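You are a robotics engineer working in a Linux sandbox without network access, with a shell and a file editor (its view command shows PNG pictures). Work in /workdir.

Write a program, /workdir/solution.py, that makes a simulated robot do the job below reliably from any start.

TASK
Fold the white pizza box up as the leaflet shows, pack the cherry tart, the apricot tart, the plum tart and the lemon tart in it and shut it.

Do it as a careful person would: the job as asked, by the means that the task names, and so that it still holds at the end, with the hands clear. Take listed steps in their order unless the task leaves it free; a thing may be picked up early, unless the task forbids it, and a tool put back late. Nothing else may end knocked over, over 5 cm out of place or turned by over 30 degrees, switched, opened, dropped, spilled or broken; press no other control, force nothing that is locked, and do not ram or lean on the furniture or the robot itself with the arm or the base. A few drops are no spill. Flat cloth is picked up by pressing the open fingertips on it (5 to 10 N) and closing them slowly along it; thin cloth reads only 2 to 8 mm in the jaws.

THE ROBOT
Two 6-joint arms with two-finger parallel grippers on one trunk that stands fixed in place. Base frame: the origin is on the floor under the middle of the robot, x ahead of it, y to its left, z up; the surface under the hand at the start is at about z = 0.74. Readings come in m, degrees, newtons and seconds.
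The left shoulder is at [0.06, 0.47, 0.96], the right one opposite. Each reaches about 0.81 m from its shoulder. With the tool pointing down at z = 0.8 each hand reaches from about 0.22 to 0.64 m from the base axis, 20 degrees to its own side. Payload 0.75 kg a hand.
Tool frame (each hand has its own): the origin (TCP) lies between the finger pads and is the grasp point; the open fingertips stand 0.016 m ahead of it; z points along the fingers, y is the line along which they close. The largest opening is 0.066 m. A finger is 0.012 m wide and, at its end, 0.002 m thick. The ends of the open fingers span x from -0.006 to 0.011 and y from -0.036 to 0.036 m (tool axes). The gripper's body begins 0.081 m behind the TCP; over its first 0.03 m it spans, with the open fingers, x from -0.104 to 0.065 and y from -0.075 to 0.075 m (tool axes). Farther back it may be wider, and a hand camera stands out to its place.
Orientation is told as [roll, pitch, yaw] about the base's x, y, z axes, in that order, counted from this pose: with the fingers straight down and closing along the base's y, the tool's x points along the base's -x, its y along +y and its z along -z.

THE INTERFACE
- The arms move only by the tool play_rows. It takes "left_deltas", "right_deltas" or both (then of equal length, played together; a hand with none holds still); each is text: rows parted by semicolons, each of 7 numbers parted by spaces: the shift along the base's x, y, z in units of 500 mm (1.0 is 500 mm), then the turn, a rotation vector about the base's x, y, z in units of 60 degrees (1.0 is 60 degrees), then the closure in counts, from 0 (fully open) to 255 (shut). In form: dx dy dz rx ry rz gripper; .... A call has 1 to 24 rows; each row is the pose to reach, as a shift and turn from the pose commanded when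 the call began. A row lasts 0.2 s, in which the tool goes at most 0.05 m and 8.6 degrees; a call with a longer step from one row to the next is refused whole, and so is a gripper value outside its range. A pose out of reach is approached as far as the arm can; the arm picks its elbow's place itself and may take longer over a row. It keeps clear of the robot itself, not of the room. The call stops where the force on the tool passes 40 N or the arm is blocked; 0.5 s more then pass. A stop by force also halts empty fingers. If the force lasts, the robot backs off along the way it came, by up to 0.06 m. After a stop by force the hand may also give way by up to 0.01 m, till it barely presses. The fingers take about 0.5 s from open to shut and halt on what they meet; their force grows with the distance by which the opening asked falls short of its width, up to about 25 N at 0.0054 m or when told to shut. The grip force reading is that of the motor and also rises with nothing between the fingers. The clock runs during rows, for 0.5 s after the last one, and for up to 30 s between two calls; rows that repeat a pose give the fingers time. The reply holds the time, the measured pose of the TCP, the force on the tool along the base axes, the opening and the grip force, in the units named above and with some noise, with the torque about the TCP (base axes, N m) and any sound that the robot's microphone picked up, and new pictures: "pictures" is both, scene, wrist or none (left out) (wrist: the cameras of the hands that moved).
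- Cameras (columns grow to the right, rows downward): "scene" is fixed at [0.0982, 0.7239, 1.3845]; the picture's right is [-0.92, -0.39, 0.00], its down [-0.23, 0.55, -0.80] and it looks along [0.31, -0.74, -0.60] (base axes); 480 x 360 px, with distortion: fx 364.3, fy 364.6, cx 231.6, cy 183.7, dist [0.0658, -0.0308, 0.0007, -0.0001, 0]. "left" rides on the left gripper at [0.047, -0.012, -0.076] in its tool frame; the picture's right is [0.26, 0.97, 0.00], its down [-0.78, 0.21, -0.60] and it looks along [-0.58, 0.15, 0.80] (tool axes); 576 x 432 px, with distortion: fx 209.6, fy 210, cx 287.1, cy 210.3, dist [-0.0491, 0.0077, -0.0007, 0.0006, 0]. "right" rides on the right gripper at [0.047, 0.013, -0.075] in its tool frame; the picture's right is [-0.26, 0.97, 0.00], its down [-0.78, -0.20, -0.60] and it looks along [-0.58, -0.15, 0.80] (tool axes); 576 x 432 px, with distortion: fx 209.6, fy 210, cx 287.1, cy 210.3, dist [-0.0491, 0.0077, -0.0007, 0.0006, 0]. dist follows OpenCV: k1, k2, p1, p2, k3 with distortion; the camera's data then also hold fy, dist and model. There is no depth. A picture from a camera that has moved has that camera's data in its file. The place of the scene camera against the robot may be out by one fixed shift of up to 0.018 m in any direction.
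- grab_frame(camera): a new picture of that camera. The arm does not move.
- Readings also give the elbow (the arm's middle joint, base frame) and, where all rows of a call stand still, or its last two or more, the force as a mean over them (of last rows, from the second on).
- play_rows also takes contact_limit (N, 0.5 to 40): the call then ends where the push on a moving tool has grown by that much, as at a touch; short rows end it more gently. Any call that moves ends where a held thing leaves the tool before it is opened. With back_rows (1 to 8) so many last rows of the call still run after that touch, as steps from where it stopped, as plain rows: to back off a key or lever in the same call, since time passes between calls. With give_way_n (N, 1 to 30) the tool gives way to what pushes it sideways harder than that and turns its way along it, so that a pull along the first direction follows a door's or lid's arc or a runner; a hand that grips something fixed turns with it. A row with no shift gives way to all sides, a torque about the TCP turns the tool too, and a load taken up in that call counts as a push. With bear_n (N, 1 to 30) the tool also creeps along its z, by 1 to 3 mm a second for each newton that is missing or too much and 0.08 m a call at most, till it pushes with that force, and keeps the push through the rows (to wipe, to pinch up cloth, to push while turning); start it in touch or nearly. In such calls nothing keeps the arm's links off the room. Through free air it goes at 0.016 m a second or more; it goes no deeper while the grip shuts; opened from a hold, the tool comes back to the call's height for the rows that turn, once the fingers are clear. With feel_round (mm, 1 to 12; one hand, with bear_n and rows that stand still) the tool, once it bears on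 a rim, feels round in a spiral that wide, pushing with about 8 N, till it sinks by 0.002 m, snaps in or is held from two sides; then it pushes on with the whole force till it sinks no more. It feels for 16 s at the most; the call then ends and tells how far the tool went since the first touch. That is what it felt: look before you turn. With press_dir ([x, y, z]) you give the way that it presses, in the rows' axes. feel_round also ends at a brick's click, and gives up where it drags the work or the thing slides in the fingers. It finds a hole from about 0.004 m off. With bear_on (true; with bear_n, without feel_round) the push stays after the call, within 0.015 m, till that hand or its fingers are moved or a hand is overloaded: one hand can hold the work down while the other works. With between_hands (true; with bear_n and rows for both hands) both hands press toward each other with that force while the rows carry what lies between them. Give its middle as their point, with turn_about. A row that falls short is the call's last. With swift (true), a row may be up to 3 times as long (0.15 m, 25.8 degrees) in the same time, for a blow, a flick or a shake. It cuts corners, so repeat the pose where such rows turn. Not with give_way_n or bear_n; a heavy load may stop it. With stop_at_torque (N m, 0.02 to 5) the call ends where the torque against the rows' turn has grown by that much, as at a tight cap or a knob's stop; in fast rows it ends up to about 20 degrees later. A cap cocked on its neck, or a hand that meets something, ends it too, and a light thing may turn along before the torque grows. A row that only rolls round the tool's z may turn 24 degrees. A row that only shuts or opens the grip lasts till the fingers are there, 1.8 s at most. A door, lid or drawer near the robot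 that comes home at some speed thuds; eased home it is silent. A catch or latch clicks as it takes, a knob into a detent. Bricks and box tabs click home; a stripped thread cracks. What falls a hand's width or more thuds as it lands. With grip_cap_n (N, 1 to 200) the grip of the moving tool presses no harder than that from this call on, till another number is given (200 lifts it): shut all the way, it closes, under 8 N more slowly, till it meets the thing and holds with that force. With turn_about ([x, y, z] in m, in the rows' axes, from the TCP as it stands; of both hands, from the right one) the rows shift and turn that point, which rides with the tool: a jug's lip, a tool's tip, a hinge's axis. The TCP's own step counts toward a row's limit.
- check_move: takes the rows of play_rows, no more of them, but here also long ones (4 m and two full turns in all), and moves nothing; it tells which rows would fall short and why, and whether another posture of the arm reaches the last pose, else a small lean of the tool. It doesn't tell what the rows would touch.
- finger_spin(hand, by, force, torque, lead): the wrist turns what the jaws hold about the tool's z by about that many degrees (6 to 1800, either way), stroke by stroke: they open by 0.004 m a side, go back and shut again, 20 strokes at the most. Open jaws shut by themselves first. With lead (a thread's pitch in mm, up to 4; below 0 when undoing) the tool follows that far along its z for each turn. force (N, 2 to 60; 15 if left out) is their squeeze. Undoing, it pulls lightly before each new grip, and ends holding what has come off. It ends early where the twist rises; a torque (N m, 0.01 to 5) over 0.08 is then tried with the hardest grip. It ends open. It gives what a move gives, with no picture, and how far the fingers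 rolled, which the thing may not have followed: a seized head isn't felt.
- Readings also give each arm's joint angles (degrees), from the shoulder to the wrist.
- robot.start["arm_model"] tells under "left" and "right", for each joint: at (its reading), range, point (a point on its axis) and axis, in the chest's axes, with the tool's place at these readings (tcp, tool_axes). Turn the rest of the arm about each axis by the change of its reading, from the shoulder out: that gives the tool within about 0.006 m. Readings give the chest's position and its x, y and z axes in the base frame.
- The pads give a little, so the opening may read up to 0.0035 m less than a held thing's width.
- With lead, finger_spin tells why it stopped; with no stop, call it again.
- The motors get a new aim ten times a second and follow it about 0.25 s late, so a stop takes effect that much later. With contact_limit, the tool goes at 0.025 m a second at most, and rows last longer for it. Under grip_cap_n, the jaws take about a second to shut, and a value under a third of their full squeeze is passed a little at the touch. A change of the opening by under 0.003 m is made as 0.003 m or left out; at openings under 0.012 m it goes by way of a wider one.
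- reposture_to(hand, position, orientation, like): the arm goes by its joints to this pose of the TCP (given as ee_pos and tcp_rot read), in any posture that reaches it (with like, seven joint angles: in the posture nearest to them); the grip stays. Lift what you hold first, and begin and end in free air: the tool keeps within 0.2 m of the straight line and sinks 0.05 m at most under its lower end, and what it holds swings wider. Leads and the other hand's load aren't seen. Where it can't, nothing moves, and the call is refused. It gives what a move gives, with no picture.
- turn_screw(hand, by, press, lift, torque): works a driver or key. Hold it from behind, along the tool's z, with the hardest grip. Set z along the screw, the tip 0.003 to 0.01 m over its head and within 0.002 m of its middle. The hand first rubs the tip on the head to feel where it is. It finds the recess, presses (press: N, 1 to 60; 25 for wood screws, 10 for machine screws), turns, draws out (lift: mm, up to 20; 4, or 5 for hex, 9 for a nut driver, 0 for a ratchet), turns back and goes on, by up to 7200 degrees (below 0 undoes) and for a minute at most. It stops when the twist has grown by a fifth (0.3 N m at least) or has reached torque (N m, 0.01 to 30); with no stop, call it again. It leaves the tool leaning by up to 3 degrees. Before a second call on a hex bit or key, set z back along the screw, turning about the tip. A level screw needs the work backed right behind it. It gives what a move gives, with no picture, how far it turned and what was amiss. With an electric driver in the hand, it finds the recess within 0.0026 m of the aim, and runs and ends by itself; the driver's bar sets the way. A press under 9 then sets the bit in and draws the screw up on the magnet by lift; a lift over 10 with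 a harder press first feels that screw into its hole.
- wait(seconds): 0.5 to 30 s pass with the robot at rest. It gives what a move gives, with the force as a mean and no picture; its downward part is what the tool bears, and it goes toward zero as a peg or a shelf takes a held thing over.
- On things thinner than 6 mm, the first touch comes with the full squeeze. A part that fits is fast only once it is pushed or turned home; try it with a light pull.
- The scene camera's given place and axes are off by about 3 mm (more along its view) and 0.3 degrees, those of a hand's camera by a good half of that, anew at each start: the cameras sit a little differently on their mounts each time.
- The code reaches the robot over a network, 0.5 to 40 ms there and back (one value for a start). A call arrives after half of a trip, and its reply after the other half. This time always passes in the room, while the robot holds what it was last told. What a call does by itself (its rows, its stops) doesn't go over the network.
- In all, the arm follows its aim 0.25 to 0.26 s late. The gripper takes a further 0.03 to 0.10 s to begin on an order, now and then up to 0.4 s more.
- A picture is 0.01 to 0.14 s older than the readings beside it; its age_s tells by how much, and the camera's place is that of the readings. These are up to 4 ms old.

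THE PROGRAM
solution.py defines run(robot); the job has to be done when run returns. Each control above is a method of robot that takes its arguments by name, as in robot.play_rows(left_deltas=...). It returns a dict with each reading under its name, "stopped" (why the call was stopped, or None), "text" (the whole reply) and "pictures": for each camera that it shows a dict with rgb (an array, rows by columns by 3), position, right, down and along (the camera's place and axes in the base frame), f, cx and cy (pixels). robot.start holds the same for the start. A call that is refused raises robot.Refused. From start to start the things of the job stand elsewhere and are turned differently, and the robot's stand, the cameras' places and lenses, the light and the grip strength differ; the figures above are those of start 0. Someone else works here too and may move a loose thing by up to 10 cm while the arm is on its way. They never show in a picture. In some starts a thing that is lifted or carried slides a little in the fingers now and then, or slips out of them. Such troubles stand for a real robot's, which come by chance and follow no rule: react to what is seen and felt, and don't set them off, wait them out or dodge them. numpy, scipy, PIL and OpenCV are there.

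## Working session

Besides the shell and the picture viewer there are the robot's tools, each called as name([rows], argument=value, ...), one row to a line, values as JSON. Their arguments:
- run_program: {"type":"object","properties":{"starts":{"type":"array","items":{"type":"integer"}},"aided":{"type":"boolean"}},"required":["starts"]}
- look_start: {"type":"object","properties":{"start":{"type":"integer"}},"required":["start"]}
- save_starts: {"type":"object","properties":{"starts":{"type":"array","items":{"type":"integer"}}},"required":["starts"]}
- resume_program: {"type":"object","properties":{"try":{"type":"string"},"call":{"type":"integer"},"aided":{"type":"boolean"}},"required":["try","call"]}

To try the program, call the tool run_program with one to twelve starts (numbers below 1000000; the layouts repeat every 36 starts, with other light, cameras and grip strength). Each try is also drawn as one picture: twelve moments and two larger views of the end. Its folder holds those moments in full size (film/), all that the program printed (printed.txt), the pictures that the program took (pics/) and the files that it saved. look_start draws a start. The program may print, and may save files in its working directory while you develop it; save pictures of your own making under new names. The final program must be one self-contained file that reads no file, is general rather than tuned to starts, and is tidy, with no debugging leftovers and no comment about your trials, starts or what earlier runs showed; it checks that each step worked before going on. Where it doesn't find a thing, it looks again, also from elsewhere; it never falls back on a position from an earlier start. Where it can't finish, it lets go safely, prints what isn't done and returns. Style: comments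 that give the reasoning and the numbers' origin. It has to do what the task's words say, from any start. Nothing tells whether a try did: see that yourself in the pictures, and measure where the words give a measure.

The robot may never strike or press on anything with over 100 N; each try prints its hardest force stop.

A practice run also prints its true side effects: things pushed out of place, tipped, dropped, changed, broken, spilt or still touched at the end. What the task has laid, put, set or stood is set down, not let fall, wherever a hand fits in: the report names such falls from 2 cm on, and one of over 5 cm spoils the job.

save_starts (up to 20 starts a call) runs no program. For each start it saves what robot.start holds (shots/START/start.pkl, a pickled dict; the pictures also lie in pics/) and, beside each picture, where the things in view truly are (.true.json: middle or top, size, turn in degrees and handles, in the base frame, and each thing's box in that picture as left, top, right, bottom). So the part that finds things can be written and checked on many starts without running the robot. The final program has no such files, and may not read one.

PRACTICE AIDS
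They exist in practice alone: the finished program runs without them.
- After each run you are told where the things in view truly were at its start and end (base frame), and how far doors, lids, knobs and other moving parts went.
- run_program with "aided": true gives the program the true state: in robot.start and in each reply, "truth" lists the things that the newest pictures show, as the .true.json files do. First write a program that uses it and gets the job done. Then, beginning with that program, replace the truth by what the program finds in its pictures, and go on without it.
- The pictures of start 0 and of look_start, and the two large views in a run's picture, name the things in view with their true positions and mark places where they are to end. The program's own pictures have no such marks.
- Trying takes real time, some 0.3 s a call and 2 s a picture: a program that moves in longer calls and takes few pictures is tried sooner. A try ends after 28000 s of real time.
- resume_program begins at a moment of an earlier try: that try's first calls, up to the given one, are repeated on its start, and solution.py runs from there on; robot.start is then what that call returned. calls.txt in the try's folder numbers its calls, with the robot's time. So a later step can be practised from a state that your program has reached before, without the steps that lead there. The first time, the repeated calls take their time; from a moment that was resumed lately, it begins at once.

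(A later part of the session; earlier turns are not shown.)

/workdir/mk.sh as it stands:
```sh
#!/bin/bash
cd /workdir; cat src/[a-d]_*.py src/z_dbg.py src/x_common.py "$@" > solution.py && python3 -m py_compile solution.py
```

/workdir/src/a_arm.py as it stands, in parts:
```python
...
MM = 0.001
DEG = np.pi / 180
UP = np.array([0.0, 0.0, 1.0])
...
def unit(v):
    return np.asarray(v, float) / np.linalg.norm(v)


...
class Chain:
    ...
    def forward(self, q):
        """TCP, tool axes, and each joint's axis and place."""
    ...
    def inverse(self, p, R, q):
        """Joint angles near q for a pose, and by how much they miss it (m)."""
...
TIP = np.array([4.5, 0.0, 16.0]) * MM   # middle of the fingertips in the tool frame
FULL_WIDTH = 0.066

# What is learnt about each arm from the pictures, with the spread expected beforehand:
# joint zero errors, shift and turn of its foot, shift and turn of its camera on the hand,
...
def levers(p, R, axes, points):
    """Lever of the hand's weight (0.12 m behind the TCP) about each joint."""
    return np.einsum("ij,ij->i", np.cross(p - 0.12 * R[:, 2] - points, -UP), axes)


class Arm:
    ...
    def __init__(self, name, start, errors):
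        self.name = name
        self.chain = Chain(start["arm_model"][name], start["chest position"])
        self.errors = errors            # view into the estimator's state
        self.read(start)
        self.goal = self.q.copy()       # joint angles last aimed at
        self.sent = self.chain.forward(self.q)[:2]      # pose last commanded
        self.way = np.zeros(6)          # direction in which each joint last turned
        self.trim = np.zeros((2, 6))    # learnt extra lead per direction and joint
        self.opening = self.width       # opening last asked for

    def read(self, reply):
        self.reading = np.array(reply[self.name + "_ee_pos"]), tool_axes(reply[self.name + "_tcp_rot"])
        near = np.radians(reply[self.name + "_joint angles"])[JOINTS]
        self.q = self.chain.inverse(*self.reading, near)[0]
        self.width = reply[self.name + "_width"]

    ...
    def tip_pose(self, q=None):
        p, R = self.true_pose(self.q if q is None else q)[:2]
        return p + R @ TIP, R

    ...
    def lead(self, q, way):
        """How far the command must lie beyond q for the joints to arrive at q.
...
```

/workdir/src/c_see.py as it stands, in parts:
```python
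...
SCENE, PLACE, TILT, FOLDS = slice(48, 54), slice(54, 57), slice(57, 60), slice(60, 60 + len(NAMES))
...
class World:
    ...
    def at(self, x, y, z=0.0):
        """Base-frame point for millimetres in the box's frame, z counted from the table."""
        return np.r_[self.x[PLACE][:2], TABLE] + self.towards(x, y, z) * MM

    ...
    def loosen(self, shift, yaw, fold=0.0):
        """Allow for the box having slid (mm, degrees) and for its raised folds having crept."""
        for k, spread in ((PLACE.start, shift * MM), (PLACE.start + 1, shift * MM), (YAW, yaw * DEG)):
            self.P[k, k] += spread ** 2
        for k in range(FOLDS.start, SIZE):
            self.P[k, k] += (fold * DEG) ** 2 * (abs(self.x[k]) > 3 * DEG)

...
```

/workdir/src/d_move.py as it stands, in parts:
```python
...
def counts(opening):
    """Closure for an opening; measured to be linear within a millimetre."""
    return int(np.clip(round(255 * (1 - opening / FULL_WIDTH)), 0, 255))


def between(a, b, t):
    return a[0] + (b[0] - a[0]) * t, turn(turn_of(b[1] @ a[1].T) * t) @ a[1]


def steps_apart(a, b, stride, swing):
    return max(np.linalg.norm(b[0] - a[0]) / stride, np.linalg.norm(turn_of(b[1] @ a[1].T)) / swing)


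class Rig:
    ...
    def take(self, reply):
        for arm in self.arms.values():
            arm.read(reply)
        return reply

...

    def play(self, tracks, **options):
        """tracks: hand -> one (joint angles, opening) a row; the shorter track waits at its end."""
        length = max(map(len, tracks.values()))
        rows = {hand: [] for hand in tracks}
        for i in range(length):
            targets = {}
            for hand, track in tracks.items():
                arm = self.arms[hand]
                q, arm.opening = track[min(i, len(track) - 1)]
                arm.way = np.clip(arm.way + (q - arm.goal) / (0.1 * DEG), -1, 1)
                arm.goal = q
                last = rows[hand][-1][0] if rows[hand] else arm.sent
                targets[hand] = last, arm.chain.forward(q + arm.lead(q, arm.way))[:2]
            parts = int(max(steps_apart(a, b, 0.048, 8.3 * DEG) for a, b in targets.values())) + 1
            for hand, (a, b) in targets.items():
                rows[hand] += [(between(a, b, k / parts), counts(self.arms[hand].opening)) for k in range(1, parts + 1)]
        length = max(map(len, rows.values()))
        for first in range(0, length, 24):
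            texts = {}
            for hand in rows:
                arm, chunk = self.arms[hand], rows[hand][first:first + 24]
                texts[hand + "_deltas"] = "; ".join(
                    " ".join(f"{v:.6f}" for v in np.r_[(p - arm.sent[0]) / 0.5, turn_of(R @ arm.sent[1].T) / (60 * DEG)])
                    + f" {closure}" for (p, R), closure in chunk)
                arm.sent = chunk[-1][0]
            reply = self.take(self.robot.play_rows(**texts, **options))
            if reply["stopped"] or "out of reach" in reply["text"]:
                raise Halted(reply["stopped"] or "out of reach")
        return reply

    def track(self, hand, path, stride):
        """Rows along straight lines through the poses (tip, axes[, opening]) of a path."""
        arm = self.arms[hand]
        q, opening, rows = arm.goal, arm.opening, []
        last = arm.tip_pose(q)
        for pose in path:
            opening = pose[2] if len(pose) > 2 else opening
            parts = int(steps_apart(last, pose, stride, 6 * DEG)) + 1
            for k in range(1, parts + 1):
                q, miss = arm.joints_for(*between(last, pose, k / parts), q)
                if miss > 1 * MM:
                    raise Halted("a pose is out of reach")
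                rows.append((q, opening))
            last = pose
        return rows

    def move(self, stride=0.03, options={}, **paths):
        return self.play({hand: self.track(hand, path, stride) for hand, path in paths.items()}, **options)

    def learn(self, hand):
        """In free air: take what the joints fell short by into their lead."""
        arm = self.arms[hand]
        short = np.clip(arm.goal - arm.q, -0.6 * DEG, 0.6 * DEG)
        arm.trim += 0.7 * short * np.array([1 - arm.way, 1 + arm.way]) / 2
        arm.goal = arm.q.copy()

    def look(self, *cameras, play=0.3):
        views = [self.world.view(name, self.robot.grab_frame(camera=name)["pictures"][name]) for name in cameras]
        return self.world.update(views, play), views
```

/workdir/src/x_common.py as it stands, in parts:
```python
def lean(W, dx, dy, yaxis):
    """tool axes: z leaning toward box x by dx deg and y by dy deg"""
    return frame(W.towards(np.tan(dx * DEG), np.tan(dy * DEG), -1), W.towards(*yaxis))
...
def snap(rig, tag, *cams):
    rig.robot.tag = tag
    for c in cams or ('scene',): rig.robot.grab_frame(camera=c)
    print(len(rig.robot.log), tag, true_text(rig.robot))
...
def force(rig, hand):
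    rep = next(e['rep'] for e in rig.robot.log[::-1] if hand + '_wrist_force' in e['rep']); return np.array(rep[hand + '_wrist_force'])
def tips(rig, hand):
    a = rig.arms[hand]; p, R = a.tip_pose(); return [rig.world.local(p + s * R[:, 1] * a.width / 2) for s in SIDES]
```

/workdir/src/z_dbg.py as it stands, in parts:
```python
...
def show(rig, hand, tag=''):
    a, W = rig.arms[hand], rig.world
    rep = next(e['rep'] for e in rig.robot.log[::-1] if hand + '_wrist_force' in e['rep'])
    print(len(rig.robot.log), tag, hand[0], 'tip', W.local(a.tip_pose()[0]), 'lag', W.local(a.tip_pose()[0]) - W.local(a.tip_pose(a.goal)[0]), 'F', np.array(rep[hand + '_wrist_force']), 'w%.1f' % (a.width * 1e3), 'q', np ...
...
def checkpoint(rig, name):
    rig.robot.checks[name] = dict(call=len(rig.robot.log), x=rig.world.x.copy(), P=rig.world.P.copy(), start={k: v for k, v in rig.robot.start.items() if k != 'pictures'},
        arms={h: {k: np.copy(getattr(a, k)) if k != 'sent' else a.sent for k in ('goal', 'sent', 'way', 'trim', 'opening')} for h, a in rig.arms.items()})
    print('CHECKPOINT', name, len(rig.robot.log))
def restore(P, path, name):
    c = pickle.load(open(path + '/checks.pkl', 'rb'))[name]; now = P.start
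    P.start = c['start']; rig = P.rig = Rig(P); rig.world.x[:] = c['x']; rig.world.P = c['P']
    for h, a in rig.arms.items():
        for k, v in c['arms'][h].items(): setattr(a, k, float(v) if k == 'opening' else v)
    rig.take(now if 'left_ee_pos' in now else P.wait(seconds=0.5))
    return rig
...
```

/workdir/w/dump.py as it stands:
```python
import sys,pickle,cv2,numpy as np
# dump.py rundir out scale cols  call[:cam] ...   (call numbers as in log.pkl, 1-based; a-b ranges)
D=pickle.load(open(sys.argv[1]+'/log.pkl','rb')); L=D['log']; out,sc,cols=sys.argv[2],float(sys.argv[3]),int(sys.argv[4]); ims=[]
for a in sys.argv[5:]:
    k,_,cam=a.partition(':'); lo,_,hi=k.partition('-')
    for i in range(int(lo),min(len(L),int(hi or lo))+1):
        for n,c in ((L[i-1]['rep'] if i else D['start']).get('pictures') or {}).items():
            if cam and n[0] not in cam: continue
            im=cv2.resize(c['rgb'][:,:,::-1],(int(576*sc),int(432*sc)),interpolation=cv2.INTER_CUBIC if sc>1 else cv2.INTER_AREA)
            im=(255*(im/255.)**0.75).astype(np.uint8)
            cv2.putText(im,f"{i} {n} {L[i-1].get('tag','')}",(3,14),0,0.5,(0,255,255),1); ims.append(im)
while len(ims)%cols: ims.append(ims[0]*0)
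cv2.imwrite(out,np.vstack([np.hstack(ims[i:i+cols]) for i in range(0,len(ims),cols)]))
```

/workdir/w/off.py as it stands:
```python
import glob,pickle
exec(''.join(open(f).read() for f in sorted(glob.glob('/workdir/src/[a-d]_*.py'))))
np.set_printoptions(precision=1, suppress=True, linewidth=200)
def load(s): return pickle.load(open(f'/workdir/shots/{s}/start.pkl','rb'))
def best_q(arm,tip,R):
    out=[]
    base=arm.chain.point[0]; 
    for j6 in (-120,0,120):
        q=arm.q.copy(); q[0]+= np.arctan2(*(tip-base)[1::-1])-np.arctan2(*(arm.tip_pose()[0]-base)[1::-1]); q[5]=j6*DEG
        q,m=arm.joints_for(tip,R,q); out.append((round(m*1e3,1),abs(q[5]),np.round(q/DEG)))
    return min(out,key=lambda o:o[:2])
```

```bash
cd /workdir; d=$(ls -d runs/*|tail -1); cat $d/out.txt
```

```text
0.768837956869888
--- 8 0.6986207523024069 [ 409.5 -116.7  741.4]
5 down r tip [111.  -60.5   4.3] lag [ 1.  -0.5 12.3] F [ 6.3  3.  23.2] w66.0 q [ 34.  54.  62.  -4.  64. -57.]
[array([143.9, -60.1,   3.3]), array([ 78. , -60.9,   5.3])]
6 pinch r tip [112.  -58.5   5.7] lag [ 4.   1.5 13.7] F [ 6.9  3.1 -1.4] w50.8 q [ 34.  53.  63.  -4.  63. -56.]
[array([137.4, -58.3,   5.4]), array([ 86.6, -58.6,   6. ])]
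7 pinch box(410.0 -122.0 742.0 y-2.0 t0.0) side+=0.3
8 3 r tip [107.7 -57.6   7.5] lag [ 5.4  2.4 13.2] F [ 9.   6.1 -0.7] w31.0 q [ 35.  50.  71.  -7.  55. -53.]
[array([123.2, -57.5,   8.7]), array([ 92.3, -57.6,   6.4])]
9 t3 box(410.0 -122.0 741.0 y-2.0 t0.0) 
10 8 r tip [ 97.7 -57.4   7.2] lag [ 5.3  2.6 12. ] F [11.3  9.3 -1.2] w5.9 q [ 37.  46.  79. -12.  47. -48.]
[array([100.6, -57.4,   7.7]), array([ 94.8, -57.4,   6.7])]
11 t8 box(411.0 -123.0 742.0 y-2.0 t0.0) 
12 15 r tip [ 88.4 -57.3   6.1] lag [ 8.6  2.7 12.3] F [16.6 11.  -0.9] w0.0 q [ 40.  42.  88. -21.  37. -38.]
[array([ 88.4, -57.3,   6.1]), array([ 88.4, -57.3,   6.1])]
13 t15 box(408.0 -122.0 742.0 y-3.0 t0.0) 
14 25 r tip [ 84.6 -57.3   5.9] lag [ 7.6  2.7 12.9] F [14.5 10.9 -2. ] w0.0 q [ 43.  40.  96. -43.  29. -15.]
[array([ 84.6, -57.3,   5.9]), array([ 84.6, -57.3,   5.9])]
15 t25 box(406.0 -121.0 741.0 y-3.0 t0.0) 
18 released box(383.0 -116.0 742.0 y-3.0 t0.0) side+=0.5 fe+=0.3
--- 13 0.0 [ 409.6 -116.3  741.4]
21 down r tip [112.1 -61.3   4.2] lag [ 2.1 -1.3 15.3] F [ 4.9  1.7 25.8] w66.0 q [ 33.  54.  62.  -4.  64. -57.]
[array([145.1, -61.1,   3.2]), array([ 79.1, -61.4,   5.3])]
22 pinch r tip [110.5 -57.    5.2] lag [ 2.5  3.  16.2] F [12.9  9.7  0.7] w43.4 q [ 34.  53.  63.  -4.  63. -56.]
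[array([132.2, -57. ,   4.8]), array([ 88.8, -57.1,   5.6])]
23 pinch box(392.0 -114.0 741.0 y-2.0 t0.0) fe+=0.3
24 3 r tip [103.7 -55.8   6.7] lag [ 5.   4.2 15.6] F [7.3 5.1 3.6] w19.8 q [ 36.  49.  72.  -7.  54. -53.]
[array([113.5, -55.8,   7.5]), array([ 93.8, -55.8,   6. ])]
25 t3 box(396.0 -114.0 742.0 y-2.0 t0.0) fe+=0.3
26 8 r tip [ 95.6 -55.6   6.2] lag [ 8.8  4.4 14.8] F [18.5 12.2  1.1] w0.0 q [ 37.  46.  80. -12.  46. -47.]
[array([ 95.6, -55.6,   6.2]), array([ 95.6, -55.6,   6.2])]
27 t8 box(397.0 -114.0 742.0 y-1.0 t0.0) fe+=0.3
28 15 r tip [ 89.5 -55.7   6.4] lag [12.5  4.3 16.5] F [17.  10.5  1.7] w0.0 q [ 40.  42.  88. -22.  37. -37.]
[array([ 89.5, -55.7,   6.4]), array([ 89.5, -55.7,   6.4])]
29 t15 box(393.0 -113.0 742.0 y-2.0 t0.0) fe+=0.3
30 25 r tip [ 88.2 -55.5   6.4] lag [11.2  4.5 16.4] F [13.   8.6  1.5] w0.0 q [ 43.  40.  95. -43.  28. -15.]
[array([ 88.2, -55.5,   6.4]), array([ 88.2, -55.5,   6.4])]
31 t25 box(392.0 -113.0 742.0 y-2.0 t0.0) fe+=0.3
34 released box(373.0 -105.0 742.0 y-5.0 t0.0) fe+=0.3
--- 18 0.04632557325476279 [ 409.8 -115.   741.4]
37 down r tip [113.4 -58.9   4.1] lag [ 3.4  1.1 15.1] F [-21.7 -16.   21.3] w66.0 q [ 34.  55.  61.  -4.  65. -56.]
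[array([146.4, -58.8,   3.2]), array([ 80.4, -58.9,   4.9])]
38 pinch r tip [110.7 -54.6   5.3] lag [ 2.7  5.4 16.3] F [-1.3 -0.6  3.1] w24.8 q [ 34.  54.  62.  -4.  63. -56.]
[array([123.1, -54.6,   5.1]), array([ 98.3, -54.7,   5.5])]
39 pinch box(391.0 -104.0 741.0 y-3.0 t0.0) fe+=0.4
40 3 r tip [ 98.9 -57.2   5.6] lag [ 9.5  2.8 15. ] F [20.3 11.9  0.4] w0.0 q [ 36.  49.  73.  -7.  53. -52.]
[array([ 98.9, -57.2,   5.6]), array([ 98.9, -57.2,   5.6])]
41 t3 box(387.0 -104.0 742.0 y-3.0 t0.0) fe+=0.6
42 8 r tip [ 87.2 -57.1   5.8] lag [10.2  2.9 15.8] F [18.5 10.5 -0.4] w0.0 q [ 38.  45.  82. -13.  45. -46.]
[array([ 87.2, -57.1,   5.8]), array([ 87.2, -57.1,   5.8])]
43 t8 box(378.0 -101.0 742.0 y-5.0 t0.0) fe+=0.6
44 15 r tip [ 87.  -57.1   6. ] lag [10.   2.9 16. ] F [16.1 10.6  0.4] w0.0 q [ 40.  42.  88. -21.  37. -37.]
[array([ 87. , -57.1,   6. ]), array([ 87. , -57.1,   6. ])]
45 t15 box(378.0 -101.0 742.0 y-5.0 t0.0) fe+=0.6
46 25 r tip [ 86.4 -56.4   6. ] lag [ 9.4  3.6 16. ] F [13.5 10.7  0.4] w0.0 q [ 43.  41.  95. -42.  28. -15.]
[array([ 86.4, -56.4,   6. ]), array([ 86.4, -56.4,   6. ])]
47 t25 box(378.0 -101.0 742.0 y-5.0 t0.0) fe+=0.6
50 released box(360.0 -94.0 742.0 y-7.0 t0.0) fe+=0.6
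```

```bash
cd /workdir; cat w/crop.py; python3 w/dump.py runs/023_start8 w/a.png 1.2 2 4 7 9 11; python3 - <<'EOF'
import pickle
L=pickle.load(open('/workdir/runs/023_start8/log.pkl','rb'))['log']
for i in (4,5): print(L[i]['args']); print(L[i]['rep']['text'][:1500])
EOF
```

```text
import sys,pickle,cv2,numpy as np
# crop.py out x0 y0 x1 y1 scale cols  rundir:call,call ...
out=sys.argv[1]; x0,y0,x1,y1=map(int,sys.argv[2:6]); sc=float(sys.argv[6]); cols=int(sys.argv[7]); ims=[]
for a in sys.argv[8:]:
    d,_,ks=a.partition(':'); L=pickle.load(open('runs/'+d+'/log.pkl','rb'))['log']
    for k in ks.split(','):
        for n,c in L[int(k)-1]['rep']['pictures'].items():
            im=cv2.resize(c['rgb'][y0:y1,x0:x1,::-1],None,fx=sc,fy=sc,interpolation=cv2.INTER_CUBIC); im=(255*(im/255.)**0.6).astype(np.uint8)
            cv2.putText(im,f"{d[:3]} {k} {L[int(k)-1].get('tag','')}",(3,14),0,0.5,(0,255,255),1); ims.append(im)
while len(ims)%cols: ims.append(ims[0]*0)
cv2.imwrite(out,np.vstack([np.hstack(ims[i:i+cols]) for i in range(0,len(ims),cols)]))
{'right_deltas': '-0.001133 0.000267 -0.010512 0.000152 -0.000025 0.000763 0; -0.001228 0.001042 -0.018261 0.002419 -0.001497 0.001006 0; -0.001326 0.001819 -0.026010 0.004687 -0.002964 0.001269 0; -0.001425 0.002597 -0.033760 0.006957 -0.004428 0.001554 0'}
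time: 11.8
left_ee_pos: [0.406, 0.2117, 0.9121]
left_tcp_rot: [-5.4, -28.5, -84.7]
left_wrist_force: [9.8, -5.3, -4.7]
left_moment: [-0.1, -0.25, 0.16]
left_width: 0.066
left_finger_force: 0.1
left_joint angles: [24.5, 14.1, 0.0, 105.8, 33.9, 55.2, -80.1]
left_elbow: [0.179, 0.416, 1.2359]
right_ee_pos: [0.5203, -0.1791, 0.7551]
right_tcp_rot: [-1.4, 3.5, 92.0]
right_wrist_force: [6.3, 3.0, 23.2]
right_moment: [-0.5, 1.48, 0.08]
right_width: 0.066
right_finger_force: 0.2
right_joint angles: [33.6, 54.1, 0.0, 62.3, -4.1, 64.4, -56.6]
right_elbow: [0.291, -0.316, 1.088]
right joints allow a turn about the tool's z of: [230.0, -120.0]
chest position: [-0.0006, 0.0, 0.9601]
chest axes: [[1.0, 0.0, 0.0006], [0.0, 1.0, 0.0], [-0.0006, 0.0, 1.0]]
{'right_deltas': '0.011474 0.010622 0.050760 0.025114 -0.036696 -0.003485 255; 0.011474 0.010622 0.050760 0.025114 -0.036696 -0.003485 255; 0.011474 0.010622 0.050760 0.025114 -0.036696 -0.003485 255; 0.011474 0.010622 0.050760 0.025114 -0.036696 -0.003485 255; 0.011474 0.010622 0.050760 0.025114 -0.036696 -0.003485 255', 'grip_cap_n': 8}
time: 13.3
left_ee_pos: [0.4058, 0.212, 0.9123]
left_tcp_rot: [-5.4, -28.5, -84.7]
left_wrist_force: [8.9, -6.4, -4.8]
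left_mean force: [9.17, -5.23, -4.8]
left_moment: [-0.12, -0.25, 0.18]
left_width: 0.066
left_finger_force: 0.0
left_joint angles: [24.5, 14.1, 0.0, 105.8, 33.9, 55.3, -80.1]
left_elbow: [0.179, 0.416, 1.2369]
right_ee_pos: [0.521, -0.1771, 0.7566]
right_tcp_rot: [-2.4, 2.7, 91.6]
right_wrist_force: [6.9, 3.1, -1.4]
right_mean force: [15.38, 9.7, 1.63]
right_moment: [-0.13, 0.06, 0.04]
right_width: 0.0508
right_finger_force: 1.0
right_joint angles: [33.7, 53.4, 0.0, 63.4, -4.1, 62.7, -56.1]
right_elbow: [0.2901, -0.3171, 1.0909]
right joints allow a turn about the tool's z of: [230.0, -120.0]
chest position: [-0.0001, 0.0, 0.9601]
chest axes: [[1.0, 0.0, 0.0], [0.0, 1.0, 0.0], [0.0, 0.0, 1.0]]
```

```bash
cd /workdir
python3 - <<'EOF'
s=open('/workdir/src/d_move.py').read()
a=s.index('    def play('); b=s.index('        length = max(map(len, rows.values()))')
s=s[:a]+'''    def play(self, tracks, glide=1.0, **options):
        """tracks: hand -> one (joint angles, opening) a row; the shorter track waits at its end.

        Each joint is led by its friction (times glide) while it turns. The lead is taken back
        at the end, so that a hand at rest presses with just what its lag is worth.
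        """
        length = max(map(len, tracks.values()))
        rows = {hand: [] for hand in tracks}
        for hand in tracks:
            self.arms[hand].way = np.zeros(6)
        for i in range(length + 2):
            targets = {}
            for hand, track in tracks.items():
                arm = self.arms[hand]
                q, arm.opening = track[min(i, len(track) - 1)]
                arm.way = np.clip(arm.way + (q - arm.goal) / (0.1 * DEG), -1, 1)
                arm.goal = q
                last = rows[hand][-1][0] if rows[hand] else arm.sent
                targets[hand] = last, arm.chain.forward(q + arm.lead(q, arm.way * glide * (i <= len(track))))[:2]
            parts = int(max(steps_apart(a, b, 0.048, 8.3 * DEG) for a, b in targets.values())) + 1
            for hand, (a, b) in targets.items():
                rows[hand] += [(between(a, b, k / parts), counts(self.arms[hand].opening)) for k in range(1, parts + 1)]
'''+s[b:]
s=s.replace("def move(self, stride=0.03, options={}, **paths):\n        return self.play({hand: self.track(hand, path, stride) for hand, path in paths.items()}, **options)",
"def move(self, stride=0.03, left=None, right=None, **options):\n        paths = {\"left\": left, \"right\": right}\n        return self.play({hand: self.track(hand, path, stride) for hand, path in paths.items() if path}, **options)")
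open('/workdir/src/d_move.py','w').write(s)
EOF
cat > src/e14.py <<'EOF'
def experiment(P):
    rig = restore(P, '/workdir/runs/022_start8', 'cal'); W = rig.world; a = rig.arms['right']
    s, y = 1, -60
    def pose(tilt, x, z, w, ask):   # x, z: inner fingertip
        R = lean(W, s * tilt, 0, (-1, 0, 0)); out = -s * R[:, 1]
        return W.at(s * x, y, z) + out * w * MM / 2, R, ask * MM
    rig.move(left=[(W.at(-20, 330, 150), lean(W, 0, -25, (1, 0, 0)))], right=[pose(-2, 78, 60, 66, 66)]); rig.learn('right')
    print(rig.look('right')[0])
    for cap, press in ((10, 12),):
        rig.move(stride=.01, right=[pose(-2, 76, 30, 66, 66), pose(-2, 76, 12, 66, 66)]); show(rig, 'right'); rig.learn('right'); W.loosen(4, 1); print('---', cap, rig.look('right')[0], W.x[PLACE] * 1e3)
        rig.move(stride=.004, right=[pose(-2.2, 76, 1, 66, 66)]); show(rig, 'right', 'touch'); print(tips(rig, 'right'))
        checkpoint(rig, 'touch')
        rig.move(stride=.004, glide=0, right=[pose(-2.2, 76, 3 - press, 66, 66)]); show(rig, 'right', 'down'); print(tips(rig, 'right'))
        rig.move(grip_cap_n=cap, glide=0, right=[pose(-2.2, 76, 3 - press, 66, 0)] * 5); show(rig, 'right', 'pinch'); print(tips(rig, 'right')); snap(rig, 'pinch', 'right')
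        for tilt in (3, 8, 15, 25):
            rig.move(stride=.002, right=[pose(tilt, 76, 3 - press, a.width / MM, 0)]); show(rig, 'right', tilt); print(tips(rig, 'right')); snap(rig, f't{tilt}', 'right')
EOF
./mk.sh src/e14.py
```

```text
(no output)
```

resume_program(try="022_start8", call=8, aided=true)

```text
start 8: the program ran to its end; ended at 30 s after 16 calls; force stops 0; side effects: tart box is still touched; picture: runs/024_start8/film.png
truly, at the start (base frame, m): white pizza box middle [0.41, -0.125, 0.741], turned -2.0 degrees; cherry tart middle [0.361, 0.388, 0.751], turned -47.0 degrees; white pizza box inside top [0.41, -0.123, 0.743], turned -2.0 degrees; apricot tart middle [0.45, -0.415, 0.751], turned 57.0 degrees; plum tart middle [0.538, 0.393, 0.751], turned 169.0 degrees; lemon tart middle [0.56, -0.455, 0.751], turned -56.0 degrees; white pizza box inner wall middle [0.403, -0.3, 0.741], turned to 0.0 degrees (shut 90.0, open 0.0); white pizza box wall top middle [0.404, -0.273, 0.741], turned to -0.0 degrees (shut 90.0, open 0.0); white pizza box front wall middle [0.405, -0.246, 0.741], turned to -0.0 degrees (shut 90.0, open 0.0); white pizza box right front ear middle [0.52, -0.252, 0.741], turned to -0.0 degrees (shut 90.0, open 0.0); white pizza box left front ear middle [0.289, -0.243, 0.741], turned to -0.0 degrees (shut 90.0, open 0.0); white pizza box left back ear middle [0.299, -0.001, 0.741], turned to 0.0 degrees (shut 90.0, open 0.0); white pizza box left lid wing middle [0.313, 0.118, 0.741], turned to 0.0 degrees (shut 90.0, open 0.0); white pizza box back wall middle [0.414, -0.004, 0.741], turned to -0.0 degrees (shut 90.0, open 0.0); white pizza box lid middle [0.418, 0.111, 0.741], turned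 to 0.0 degrees (shut 90.0, open 0.0); white pizza box right side middle [0.525, -0.129, 0.741], turned to 0.0 degrees (shut 90.0, open 0.0)
truly, at the end (base frame, m): white pizza box middle [0.409, -0.122, 0.741], turned -3.0 degrees; cherry tart middle [0.361, 0.388, 0.751], turned -47.0 degrees; white pizza box inside top [0.41, -0.121, 0.743], turned -3.0 degrees; apricot tart middle [0.45, -0.415, 0.751], turned 57.0 degrees; plum tart middle [0.538, 0.393, 0.751], turned 169.0 degrees; lemon tart middle [0.56, -0.455, 0.751], turned -56.0 degrees; white pizza box right side middle [0.525, -0.127, 0.742], turned to 0.7 degrees (shut 90.0, open 0.0); white pizza box right front ear middle [0.519, -0.25, 0.742], turned to 0.0 degrees (shut 90.0, open 0.0); white pizza box front wall middle [0.404, -0.243, 0.742], turned to 0.0 degrees (shut 90.0, open 0.0); white pizza box wall top middle [0.403, -0.27, 0.742], turned to -0.0 degrees (shut 90.0, open 0.0); white pizza box inner wall middle [0.402, -0.297, 0.742], turned to -0.0 degrees (shut 90.0, open 0.0); white pizza box lid flap middle [0.425, 0.225, 0.742], turned to -0.0 degrees (shut 90.0, open 0.0); white pizza box right back ear middle [0.53, -0.007, 0.742], turned to 0.0 degrees (shut 90.0, open 0.0); white pizza box lid middle [0.42, 0.114, 0.742], turned to -0.0 degrees (shut 90.0, open 0.0); white pizza box back wall middle [0.415, -0.002, 0.742], turned to 0.0 degrees (shut 90.0, open 0.0); white pizza box left lid wing middle [0.314, 0.122, 0.742], turned to -0.0 degrees (shut 90.0, open 0.0)
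truly, parts that move: white pizza box inner wall turns from 90 (shut) to 0 (open) degrees: 0 at the start, 0 to 0 on the way, -0 at the end; white pizza box wall top turns from 90 (shut) to 0 (open) degrees: -0 at the start, -0 to -0 on the way, -0 at the end; white pizza box front wall turns from 90 (shut) to 0 (open) degrees: -0 at the start, -0 to 0.1 on the way, 0 at the end; white pizza box right front ear turns from 90 (shut) to 0 (open) degrees: -0 at the start, -0 to -0 on the way, 0 at the end; white pizza box left front ear turns from 90 (shut) to 0 (open) degrees: -0 at the start, -0 to -0 on the way, -0 at the end; white pizza box left back ear turns from 90 (shut) to 0 (open) degrees: 0 at the start, 0 to 0 on the way, 0 at the end; white pizza box left lid wing turns from 90 (shut) to 0 (open) degrees: 0 at the start, 0 to 0 on the way, -0 at the end; white pizza box back wall turns from 90 (shut) to 0 (open) degrees: -0 at the start, -0 to -0 on the way, 0 at the end
```

```bash
cd /workdir; d=$(ls -d runs/*|tail -1); cat $d/out.txt
```

```text
0.7954778431894675
3  r tip [107.7 -61.    6.8] lag [-1.3 -1.  -4. ] F [ 6.6  4.2 -3.2] w66.0 q [ 34.  54.  62.  -4.  66. -56.]
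--- 10 0.7074698976459111 [ 409.7 -116.6  741.4]
5 touch r tip [109.7 -60.6   4.7] lag [ 0.7 -0.6  5. ] F [-10.6  -8.3   1.7] w66.0 q [ 34.  54.  62.  -4.  65. -56.]
[array([142.7, -60.6,   3.5]), array([ 76.7, -60.7,   5.9])]
CHECKPOINT touch 5
6 down r tip [112.6 -58.6   4.6] lag [ 3.6  1.4 14.8] F [-20.2 -13.8   9.9] w66.0 q [ 34.  54.  62.  -4.  64. -56.]
[array([145.5, -58.5,   3.7]), array([ 79.6, -58.6,   5.4])]
7 pinch r tip [114.  -56.8   5.3] lag [ 5.   3.2 15.6] F [ 6.3  3.5 11.6] w53.3 q [ 34.  54.  62.  -4.  64. -56.]
[array([140.6, -56.8,   4.8]), array([ 87.3, -56.8,   5.9])]
8 pinch box(412.0 -123.0 741.0 y-2.0 t0.0) side+=0.7
9 3 r tip [107.8 -55.5   7.3] lag [ 5.2  4.5 14.9] F [-3.3 -2.7  6.1] w32.9 q [ 35.  50.  70.  -7.  55. -53.]
[array([124.2, -55.5,   8.5]), array([ 91.4, -55.6,   6.1])]
10 t3 box(413.0 -123.0 741.0 y-2.0 t0.0) side+=0.7
11 8 r tip [ 96.4 -55.1   6.3] lag [ 4.1  4.9 13. ] F [-0.9 -1.3  4.7] w0.0 q [ 37.  46.  79. -12.  46. -48.]
[array([ 96.4, -55.1,   6.3]), array([ 96.4, -55.1,   6.3])]
12 t8 box(416.0 -123.0 741.0 y-1.0 t0.0) side+=0.7
13 15 r tip [ 85.4 -56.6   6.2] lag [ 9.4  3.4 15.2] F [-2.1 -5.   5.5] w0.0 q [ 40.  42.  89. -22.  36. -37.]
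[array([ 85.4, -56.6,   6.2]), array([ 85.4, -56.6,   6.2])]
14 t15 box(409.0 -122.0 741.0 y-3.0 t0.0) side+=0.7
15 25 r tip [ 84.8 -56.    6.1] lag [ 8.8  4.  15.1] F [1.9 0.4 7.8] w0.0 q [ 43.  40.  96. -43.  28. -14.]
[array([ 84.8, -56. ,   6.1]), array([ 84.8, -56. ,   6.1])]
16 t25 box(409.0 -122.0 741.0 y-3.0 t0.0) side+=0.7
```

```bash
cd /workdir; cat > w/k.py <<'EOF'
exec(open('w/off.py').read())
import sys
np.set_printoptions(precision=2)
S=load(8); W=World(S); a=W.arms['right']
X=[];T=[];G=[]
for run in sys.argv[1:]:
    L=pickle.load(open(f'runs/{run}/log.pkl','rb'))['log']
    for i,e in enumerate(L):
        if e['name']!='play_rows' or 'right_deltas' not in e['args'] or e['rep'].get('stopped'): continue
        a.read(e['rep']); qc,_=a.chain.inverse(*e['state']['arms']['right']['sent'],a.q)
        p,R,ax,pt=a.chain.forward(a.q); J=np.vstack([np.cross(ax,p-pt).T,ax.T])
        tau=J.T@np.r_[e['rep']['right_wrist_force'],e['rep']['right_moment']]
        X.append((a.q-qc)/DEG); T.append(tau); G.append(levers(p,R,ax,pt))
        if run[:3] in('024',): print(i+1,X[-1],tau)
X,T,G=map(np.array,(X,T,G))
for j in range(6):
    A=np.column_stack([X[:,j],G[:,j],np.ones(len(X))]); c=np.linalg.lstsq(A,T[:,j],rcond=None)[0]; print(j,c,'res',np.std(A@c-T[:,j]).round(2),'sd',T[:,j].std().round(2),X[:,j].std().round(2))
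EOF
python3 w/k.py 022_start8 023_start8 024_start8
```

```text
1 [-0.04  0.8   1.04 -0.16 -0.17  0.28] [-0.74  3.53  6.59  0.05  4.03  0.03]
3 [ 0.01  2.    0.31  0.06  0.17 -0.01] [ 0.04  0.14 -1.76 -0.13 -1.6  -0.03]
5 [-0.04  1.1   0.49 -0.06  0.45 -0.04] [-0.69  1.49  3.68 -0.21  2.36 -0.02]
6 [ 0.    0.24  0.13 -0.16  1.01  0.06] [-0.4   0.07  5.93 -0.01  5.37 -0.09]
7 [ 0.03  0.17  0.09 -0.03  0.56  0.04] [-0.23 -6.87 -4.55  0.01 -0.49 -0.06]
9 [ 0.09  0.18  0.08  0.03  0.3  -0.04] [-0.28 -2.47 -0.21 -0.01  0.74  0.04]
11 [ 0.18  0.12  0.49 -0.02 -0.22  0.05] [-0.34 -2.21 -0.75 -0.07  0.18  0.05]
13 [-0.39  0.07 -0.15  0.1   0.   -0.29] [-1.44 -2.26 -0.03 -0.25  0.47  0.05]
15 [-0.28  0.01 -0.06 -0.35 -0.01  0.27] [-0.47 -4.37 -2.82 -0.51 -0.24  0.01]
0 [2.3 0.  0. ] res 0.6 sd 1.25 0.48
1 [ 1.87 -5.68 -0.94] res 3.16 sd 3.65 0.96
2 [  6.09 -11.58   1.03] res 2.16 sd 4.5 0.66
3 [  0.74 -32.7    0.07] res 0.35 sd 0.53 0.43
4 [  -1.16 -185.77    1.2 ] res 2.25 sd 2.46 0.48
5 [   0.1 8029.1    0. ] res 0.07 sd 0.08 0.36
```

```bash
cd /workdir; cat > w/k2.py <<'EOF'
exec(open('w/off.py').read())
np.set_printoptions(precision=2)
S=load(8); W=World(S); a=W.arms['right']
L=pickle.load(open(f'runs/022_start8/log.pkl','rb'))['log']
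for i,e in enumerate(L):
    if e['name']!='wait' or i>42: continue
    a.read(e['rep']); st=e['state']['arms']['right']; qc,_=a.chain.inverse(*st['sent'],a.q)
    p,R,ax,pt=a.chain.forward(a.q); J=np.cross(ax,p+R@TIP-pt).T
    rad=unit(np.r_[(p-pt[0])[:2],0]); tan=np.cross(UP,rad); F=np.array(e['rep']['right_wrist_force'])
    print(i+1,'q-goal',(a.q-st['goal'])/DEG,'q-qc',(a.q-qc)/DEG,'way',st['way'].round(1),'F',np.array([F@rad,F@tan,F[2]]).round(1))
print(rad@J,tan@J,UP@J)
EOF
python3 w/k2.py
```

```text
12 q-goal [-0.03  0.24 -0.04 -0.1   0.08  0.79] q-qc [ 0.06  0.44 -0.15 -0.28  0.24  0.33] way [-0.6  1.   1.   1.  -1.   1. ] F [4.  0.7 4.5]
14 q-goal [-0.01  0.13  0.11  0.23  0.11  0.04] q-qc [-0.11  2.61 -0.04 -0.01  0.39 -0.01] way [ 1.  -0.8  0.9  1.  -1.   1. ] F [13.9 -0.1 -6.3]
16 q-goal [-0.08 -0.02  0.08  0.27  0.18  0.04] q-qc [ 0.03  2.68 -0.12  0.03  0.46  0.24] way [-1. -1.  1.  1. -1. -1.] F [ 9.5  0.4 -6.1]
18 q-goal [-0.08 -0.76  0.19  0.23  0.42 -0.3 ] q-qc [ 0.03 -0.39  0.16  0.01  0.7  -0.11] way [-1.   1.   0.7  0.9 -1.  -1. ] F [-6.3  0.3 14.7]
20 q-goal [-0.51 -0.46 -0.43 -0.3   0.29  0.08] q-qc [-0.62 -0.09  0.41 -0.53  0.36  0.03] way [ 1.   1.  -0.8  0.9 -0.2  1. ] F [-16.7  -3.8   8.2]
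23 q-goal [ 0.39 -0.55 -0.23  0.48 -0.05  0.05] q-qc [0.5  0.25 0.41 0.26 0.06 0.25] way [-1.   0.6 -0.4  0.9 -0.4 -1. ] F [-8.4  2.3  6.4]
26 q-goal [-0.63 -1.03 -0.22 -0.32  0.27 -0.01] q-qc [-0.74 -0.67 -0.08 -0.54  0.55 -0.05] way [ 1.   1.   0.4  0.9 -1.   1. ] F [-3.8 -3.  15.1]
28 q-goal [-0.84 -0.77 -0.7  -0.81  0.27  0.46] q-qc [-0.95 -0.4   0.27 -1.03  0.34  0.42] way [ 1.   1.  -1.   0.9 -0.2  1. ] F [-14.2  -6.6  13.5]
31 q-goal [ 0.82 -0.96 -0.28  0.75 -0.23 -0.16] q-qc [ 0.93 -0.16  0.49  0.55 -0.12  0.04] way [-1.   0.6 -0.7  0.8 -0.4 -1. ] F [-6.4  4.6  8.2]
34 q-goal [-0.77 -1.4  -0.37 -0.71  0.24  0.31] q-qc [-0.88 -1.04 -0.04 -0.92  0.52  0.26] way [ 1.   1.   0.1  0.8 -1.   1. ] F [-3.8 -5.5 18.7]
36 q-goal [-1.18 -1.2  -0.75 -1.03  0.17  0.28] q-qc [-1.29 -0.83  0.21 -1.24  0.24  0.24] way [ 1.   1.  -1.   0.9 -0.2  1. ] F [-13.2  -8.2  14.5]
39 q-goal [ 1.27 -1.3  -0.53  1.11 -0.19 -0.  ] q-qc [ 1.38 -0.5   0.24  0.9  -0.08  0.2 ] way [-1.   0.6 -0.7  0.8 -0.4 -1. ] F [-0.9  7.6 13.1]
[-0.   -0.22 -0.39 -0.01 -0.21  0.  ] [ 0.51 -0.   -0.01  0.17 -0.01 -0.  ] [ 0.   -0.51 -0.26 -0.01 -0.01  0.  ]
```

```bash
cd /workdir; cat > src/e15.py <<'EOF'
def experiment(P):
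    np.set_printoptions(precision=2)
    rig = restore(P, '/workdir/runs/022_start8', 'cal'); W = rig.world; a = rig.arms['right']; base = a.chain.point[0]
    rig.move(left=[(W.at(-20, 330, 150), lean(W, 0, -25, (1, 0, 0)))])
    for c, R in ((W.at(0, -20), lean(W, 0, 0, (-1, 0, 0))), (W.at(-60, -150), lean(W, 0, 0, (-1, 0, 0))), (W.at(40, 40), lean(W, 15, 30, (-1, 0, 0)))):
        rad = unit(np.r_[(c - base)[:2], 0]); tan = np.cross(UP, rad); B = np.array([rad, tan, UP])
        rig.move(right=[(c + UP * .05, R, 0)]); rig.learn('right')
        rig.move(stride=.005, right=[(c + UP * .004, R, 0)]); q0 = a.goal.copy()
        p, _, ax, pt = a.chain.forward(a.q); J = np.cross(ax, a.tip_pose()[0] - pt).T; print('J', B[0] @ J, B[2] @ J, a.q / DEG)
        C = np.array([.3, .43, .25, .7, .5, 1]) * DEG
        try:
            for f in ((0, 0, 0), (0, 0, -5), (0, 0, -10), (0, 0, -15), (0, 0, -20), (0, 0, -25), (4, 0, -25), (8, 0, -25), (0, 0, -25), (-4, 0, -25), (-8, 0, -25)):
                q = q0 + C * (J.T @ (B.T @ np.array(f)))
                rig.play({'right': [(a.goal + (q - a.goal) * t, 0) for t in (.25, .5, .75, 1)]}, glide=0); P.wait(seconds=1.5); rig.take(P.log[-1]['rep'])
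                print(f, 'F', B @ np.array(P.log[-1]['rep']['right_mean force']), 'dq', ((a.q - q) / DEG)[[1, 2, 4]], 'tip', B @ (a.tip_pose()[0] - c) * 1e3, 'M', np.array(P.log[-1]['rep']['right_moment']) @ tan)
        except Halted: return
        rig.play({'right': [(q0, 0)]}, glide=0)
        rig.move(right=[(c + UP * .05, R, 0)])
EOF
./mk.sh src/e15.py
```

```text
(no output)
```

resume_program(try="022_start8", call=8)

```text
start 8: the program ran to its end; ended at 48 s after 22 calls; force stops 1, the hardest at 42 N; side effects: tart box is still touched; picture: runs/025_start8/film.png
truly, at the start (base frame, m): white pizza box middle [0.41, -0.125, 0.741], turned -2.0 degrees; cherry tart middle [0.361, 0.388, 0.751], turned -47.0 degrees; white pizza box inside top [0.41, -0.123, 0.743], turned -2.0 degrees; apricot tart middle [0.45, -0.415, 0.751], turned 57.0 degrees; plum tart middle [0.538, 0.393, 0.751], turned 169.0 degrees; lemon tart middle [0.56, -0.455, 0.751], turned -56.0 degrees; white pizza box inner wall middle [0.403, -0.3, 0.741], turned to 0.0 degrees (shut 90.0, open 0.0); white pizza box wall top middle [0.404, -0.273, 0.741], turned to -0.0 degrees (shut 90.0, open 0.0); white pizza box front wall middle [0.405, -0.246, 0.741], turned to -0.0 degrees (shut 90.0, open 0.0); white pizza box right front ear middle [0.52, -0.252, 0.741], turned to -0.0 degrees (shut 90.0, open 0.0); white pizza box left front ear middle [0.289, -0.243, 0.741], turned to -0.0 degrees (shut 90.0, open 0.0); white pizza box left back ear middle [0.299, -0.001, 0.741], turned to 0.0 degrees (shut 90.0, open 0.0); white pizza box left lid wing middle [0.313, 0.118, 0.741], turned to 0.0 degrees (shut 90.0, open 0.0); white pizza box back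 wall middle [0.414, -0.004, 0.741], turned to -0.0 degrees (shut 90.0, open 0.0); white pizza box lid middle [0.418, 0.111, 0.741], turned to 0.0 degrees (shut 90.0, open 0.0); white pizza box right side middle [0.525, -0.129, 0.741], turned to 0.0 degrees (shut 90.0, open 0.0)
truly, at the end (base frame, m): white pizza box middle [0.41, -0.124, 0.741], turned -2.0 degrees; cherry tart middle [0.361, 0.388, 0.751], turned -47.0 degrees; white pizza box inside top [0.41, -0.123, 0.743], turned -2.0 degrees; apricot tart middle [0.45, -0.415, 0.751], turned 57.0 degrees; plum tart middle [0.538, 0.393, 0.751], turned 169.0 degrees; lemon tart middle [0.56, -0.455, 0.751], turned -56.0 degrees; white pizza box front wall middle [0.406, -0.245, 0.742], turned to 0.0 degrees (shut 90.0, open 0.0); white pizza box right side middle [0.526, -0.129, 0.742], turned to 0.0 degrees (shut 90.0, open 0.0); white pizza box left side middle [0.295, -0.12, 0.742], turned to 0.0 degrees (shut 90.0, open 0.0); white pizza box wall top middle [0.405, -0.272, 0.742], turned to -0.0 degrees (shut 90.0, open 0.0); white pizza box back wall middle [0.415, -0.004, 0.742], turned to 0.0 degrees (shut 90.0, open 0.0); white pizza box right front ear middle [0.521, -0.251, 0.742], turned to 0.0 degrees (shut 90.0, open 0.0); white pizza box inner wall middle [0.404, -0.299, 0.742], turned to -0.0 degrees (shut 90.0, open 0.0); white pizza box left front ear middle [0.29, -0.242, 0.742], turned to 0.0 degrees (shut 90.0, open 0.0); white pizza box lid flap middle [0.423, 0.223, 0.741], turned to -0.0 degrees (shut 90.0, open 0.0); white pizza box right back ear middle [0.53, -0.008, 0.742], turned to 0.0 degrees (shut 90.0, open 0.0)
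truly, parts that move: white pizza box inner wall turns from 90 (shut) to 0 (open) degrees: 0 at the start, 0 to 0 on the way, -0 at the end; white pizza box wall top turns from 90 (shut) to 0 (open) degrees: -0 at the start, -0 to -0 on the way, -0 at the end; white pizza box front wall turns from 90 (shut) to 0 (open) degrees: -0 at the start, -0 to -0 on the way, 0 at the end; white pizza box right front ear turns from 90 (shut) to 0 (open) degrees: -0 at the start, -0 to -0 on the way, 0 at the end; white pizza box left front ear turns from 90 (shut) to 0 (open) degrees: -0 at the start, -0 to -0 on the way, 0 at the end; white pizza box left back ear turns from 90 (shut) to 0 (open) degrees: 0 at the start, 0 to 0 on the way, 0 at the end; white pizza box left lid wing turns from 90 (shut) to 0 (open) degrees: 0 at the start, 0 to 0 on the way, 0 at the end; white pizza box back wall turns from 90 (shut) to 0 (open) degrees: -0 at the start, -0 to 0.1 on the way, 0 at the end
```

```bash
cd /workdir; d=$(ls -d runs/*|tail -1); cat $d/out.txt
```

```text
J [ 0.   -0.22 -0.4  -0.02 -0.21 -0.  ] [ 0.   -0.48 -0.24 -0.01  0.   -0.  ] [ 45.47  42.76  84.94  -5.42  51.75 -43.71]
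(0, 0, 0) F [-2.6   0.01  0.3 ] dq [ 0.01 -0.07  0.14] tip [-0.09  0.2   4.24] M 0.3020370628873188
(0, 0, -5) F [-6.09  0.16  4.69] dq [-0.97 -0.4  -0.09] tip [0.84 0.19 3.83] M -0.4082456299705552
(0, 0, -10) F [-5.76 -0.14 13.  ] dq [-2.03 -0.62 -0.21] tip [0.88 0.19 3.74] M -0.3499438279555687
(0, 0, -15) F [ 2.41  0.91 21.23] dq [-3.05 -0.9  -0.22] tip [0.84 0.18 3.56] M 0.0355195622369422
(0, 0, -20) F [ 8.15  0.07 29.3 ] dq [-4.11 -1.14 -0.33] tip [0.91 0.2  3.44] M 0.47074886751662426
(0, 0, -25) F [-3.05  0.25 35.69] dq [-5.12 -1.45 -0.33] tip [0.98 0.27 3.34] M -0.23859201833944912
(4, 0, -25) F [-9.56 -0.33 34.77] dq [-4.7  -1.15  0.22] tip [1.02 0.19 3.33] M -0.17958997706928226
(8, 0, -25) F [-6.13 -0.19 35.91] dq [-4.32 -0.77  0.65] tip [1.05 0.07 3.31] M 0.43382882676932116
(0, 0, -25) F [-3.64  0.03 35.58] dq [-5.04 -1.61 -0.1 ] tip [0.89 0.26 3.33] M -0.2530799389362982
22 STOPPED stopped in row 3 (right hand): the force on the tool passed its limit at 42 N (the readings are from after the stop); the commanded pose is now the measured one
```

```bash
cd /workdir
python3 - <<'EOF'
s=open('/workdir/src/a_arm.py').read()
s=s.replace("        self.opening = self.width       # opening last asked for\n","        self.opening = self.width       # opening last asked for\n        self.push = np.zeros(3)         # force last asked of the fingertips\n")
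s+='''
    def give(self, q, push):
        """How far the joints give way when the fingertips push with this force."""
        p, R, axes, points = self.chain.forward(q)
        return SOFTNESS * (np.cross(axes, p + R @ TIP - points) @ push)
'''
s=s.replace("FULL_WIDTH = 0.066\n","FULL_WIDTH = 0.066\nSOFTNESS = np.array([0.3, 0.27, 0.16, 0.7, 0.5, 1.0]) * DEG     # of the joints, per N m; measured\n")
open('/workdir/src/a_arm.py','w').write(s)
s=open('/workdir/src/d_move.py').read()
s=s.replace('''                q, arm.opening = track[min(i, len(track) - 1)]
                arm.way = np.clip(arm.way + (q - arm.goal) / (0.1 * DEG), -1, 1)
                arm.goal = q
''','''                before = arm.goal + arm.give(arm.goal, arm.push)
                arm.goal, arm.opening, arm.push = track[min(i, len(track) - 1)]
                q = arm.goal + arm.give(arm.goal, arm.push)
                moving = np.abs(arm.goal - goals[hand]) > 0.05 * DEG
                arm.way = np.clip(arm.way + np.where(moving, arm.goal - goals[hand], q - before) / (0.1 * DEG), -1, 1)
                goals[hand] = arm.goal
''').replace('''            self.arms[hand].way = np.zeros(6)
''','''            self.arms[hand].way = np.zeros(6)
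        goals = {hand: self.arms[hand].goal for hand in tracks}
''').replace('''        q, opening, rows = arm.goal, arm.opening, []
''','''        q, opening, push, rows = arm.goal, arm.opening, arm.push, []
''').replace('''            parts = int(steps_apart(last, pose, stride, 6 * DEG)) + 1
''','''            change = (pose[3] if len(pose) > 3 else 0) - push
            parts = int(max(steps_apart(last, pose, stride, min(6 * DEG, stride * 12)), np.linalg.norm(change) / 6)) + 1
''').replace("rows.append((q, opening))\n            last = pose","rows.append((q, opening, push + change * k / parts))\n            last, push = pose, push + change")
open('/workdir/src/d_move.py','w').write(s)
s=open('/workdir/src/z_dbg.py').read()
s=s.replace("'trim', 'opening')","'trim', 'opening', 'push')")
open('/workdir/src/z_dbg.py','w').write(s)
EOF
cat > src/e14.py <<'EOF'
def experiment(P):
    rig = restore(P, '/workdir/runs/022_start8', 'cal'); W = rig.world; a = rig.arms['right']
    s, y = 1, -60
    def pose(tilt, x, z, w, ask, N=0):   # x, z: inner fingertip
        R = lean(W, s * tilt, 0, (-1, 0, 0)); out = -s * R[:, 1]
        return W.at(s * x, y, z) + out * w * MM / 2, R, ask * MM, -UP * N
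    rig.move(left=[(W.at(-20, 330, 150), lean(W, 0, -25, (1, 0, 0)))], right=[pose(-2, 78, 60, 66, 66)]); rig.learn('right')
    print(rig.look('right')[0])
    cap, N = 8, 18
    rig.move(stride=.01, right=[pose(-2, 76, 30, 66, 66), pose(-2, 76, 15, 66, 66)]); show(rig, 'right'); rig.learn('right'); W.loosen(4, 1); print('---', cap, rig.look('right')[0], W.x[PLACE] * 1e3)
    rig.move(stride=.004, right=[pose(-2.2, 76, 3, 66, 66)]); show(rig, 'right', 'touch'); print(tips(rig, 'right'))
    z = tips(rig, 'right')[1][2]
    checkpoint(rig, 'touch')
    rig.move(stride=.004, right=[pose(-2.2, 76, z, 66, 66, N)]); show(rig, 'right', 'down'); print(tips(rig, 'right'))
    rig.move(grip_cap_n=cap, right=[pose(-2.2, 76, z, 66, 0, N)] * 10); show(rig, 'right', 'pinch'); print(tips(rig, 'right'), P.log[-1]['rep']['right_finger_force']); snap(rig, 'pinch', 'right')
    for tilt in (1, 4, 8, 15, 25):
        rig.move(stride=.002, right=[pose(tilt, 76, z, a.width / MM, 0, N)]); show(rig, 'right', tilt); print(tips(rig, 'right'), P.log[-1]['rep']['right_finger_force']); snap(rig, f't{tilt}', 'right')
EOF
./mk.sh src/e14.py
```

```text
(no output)
```

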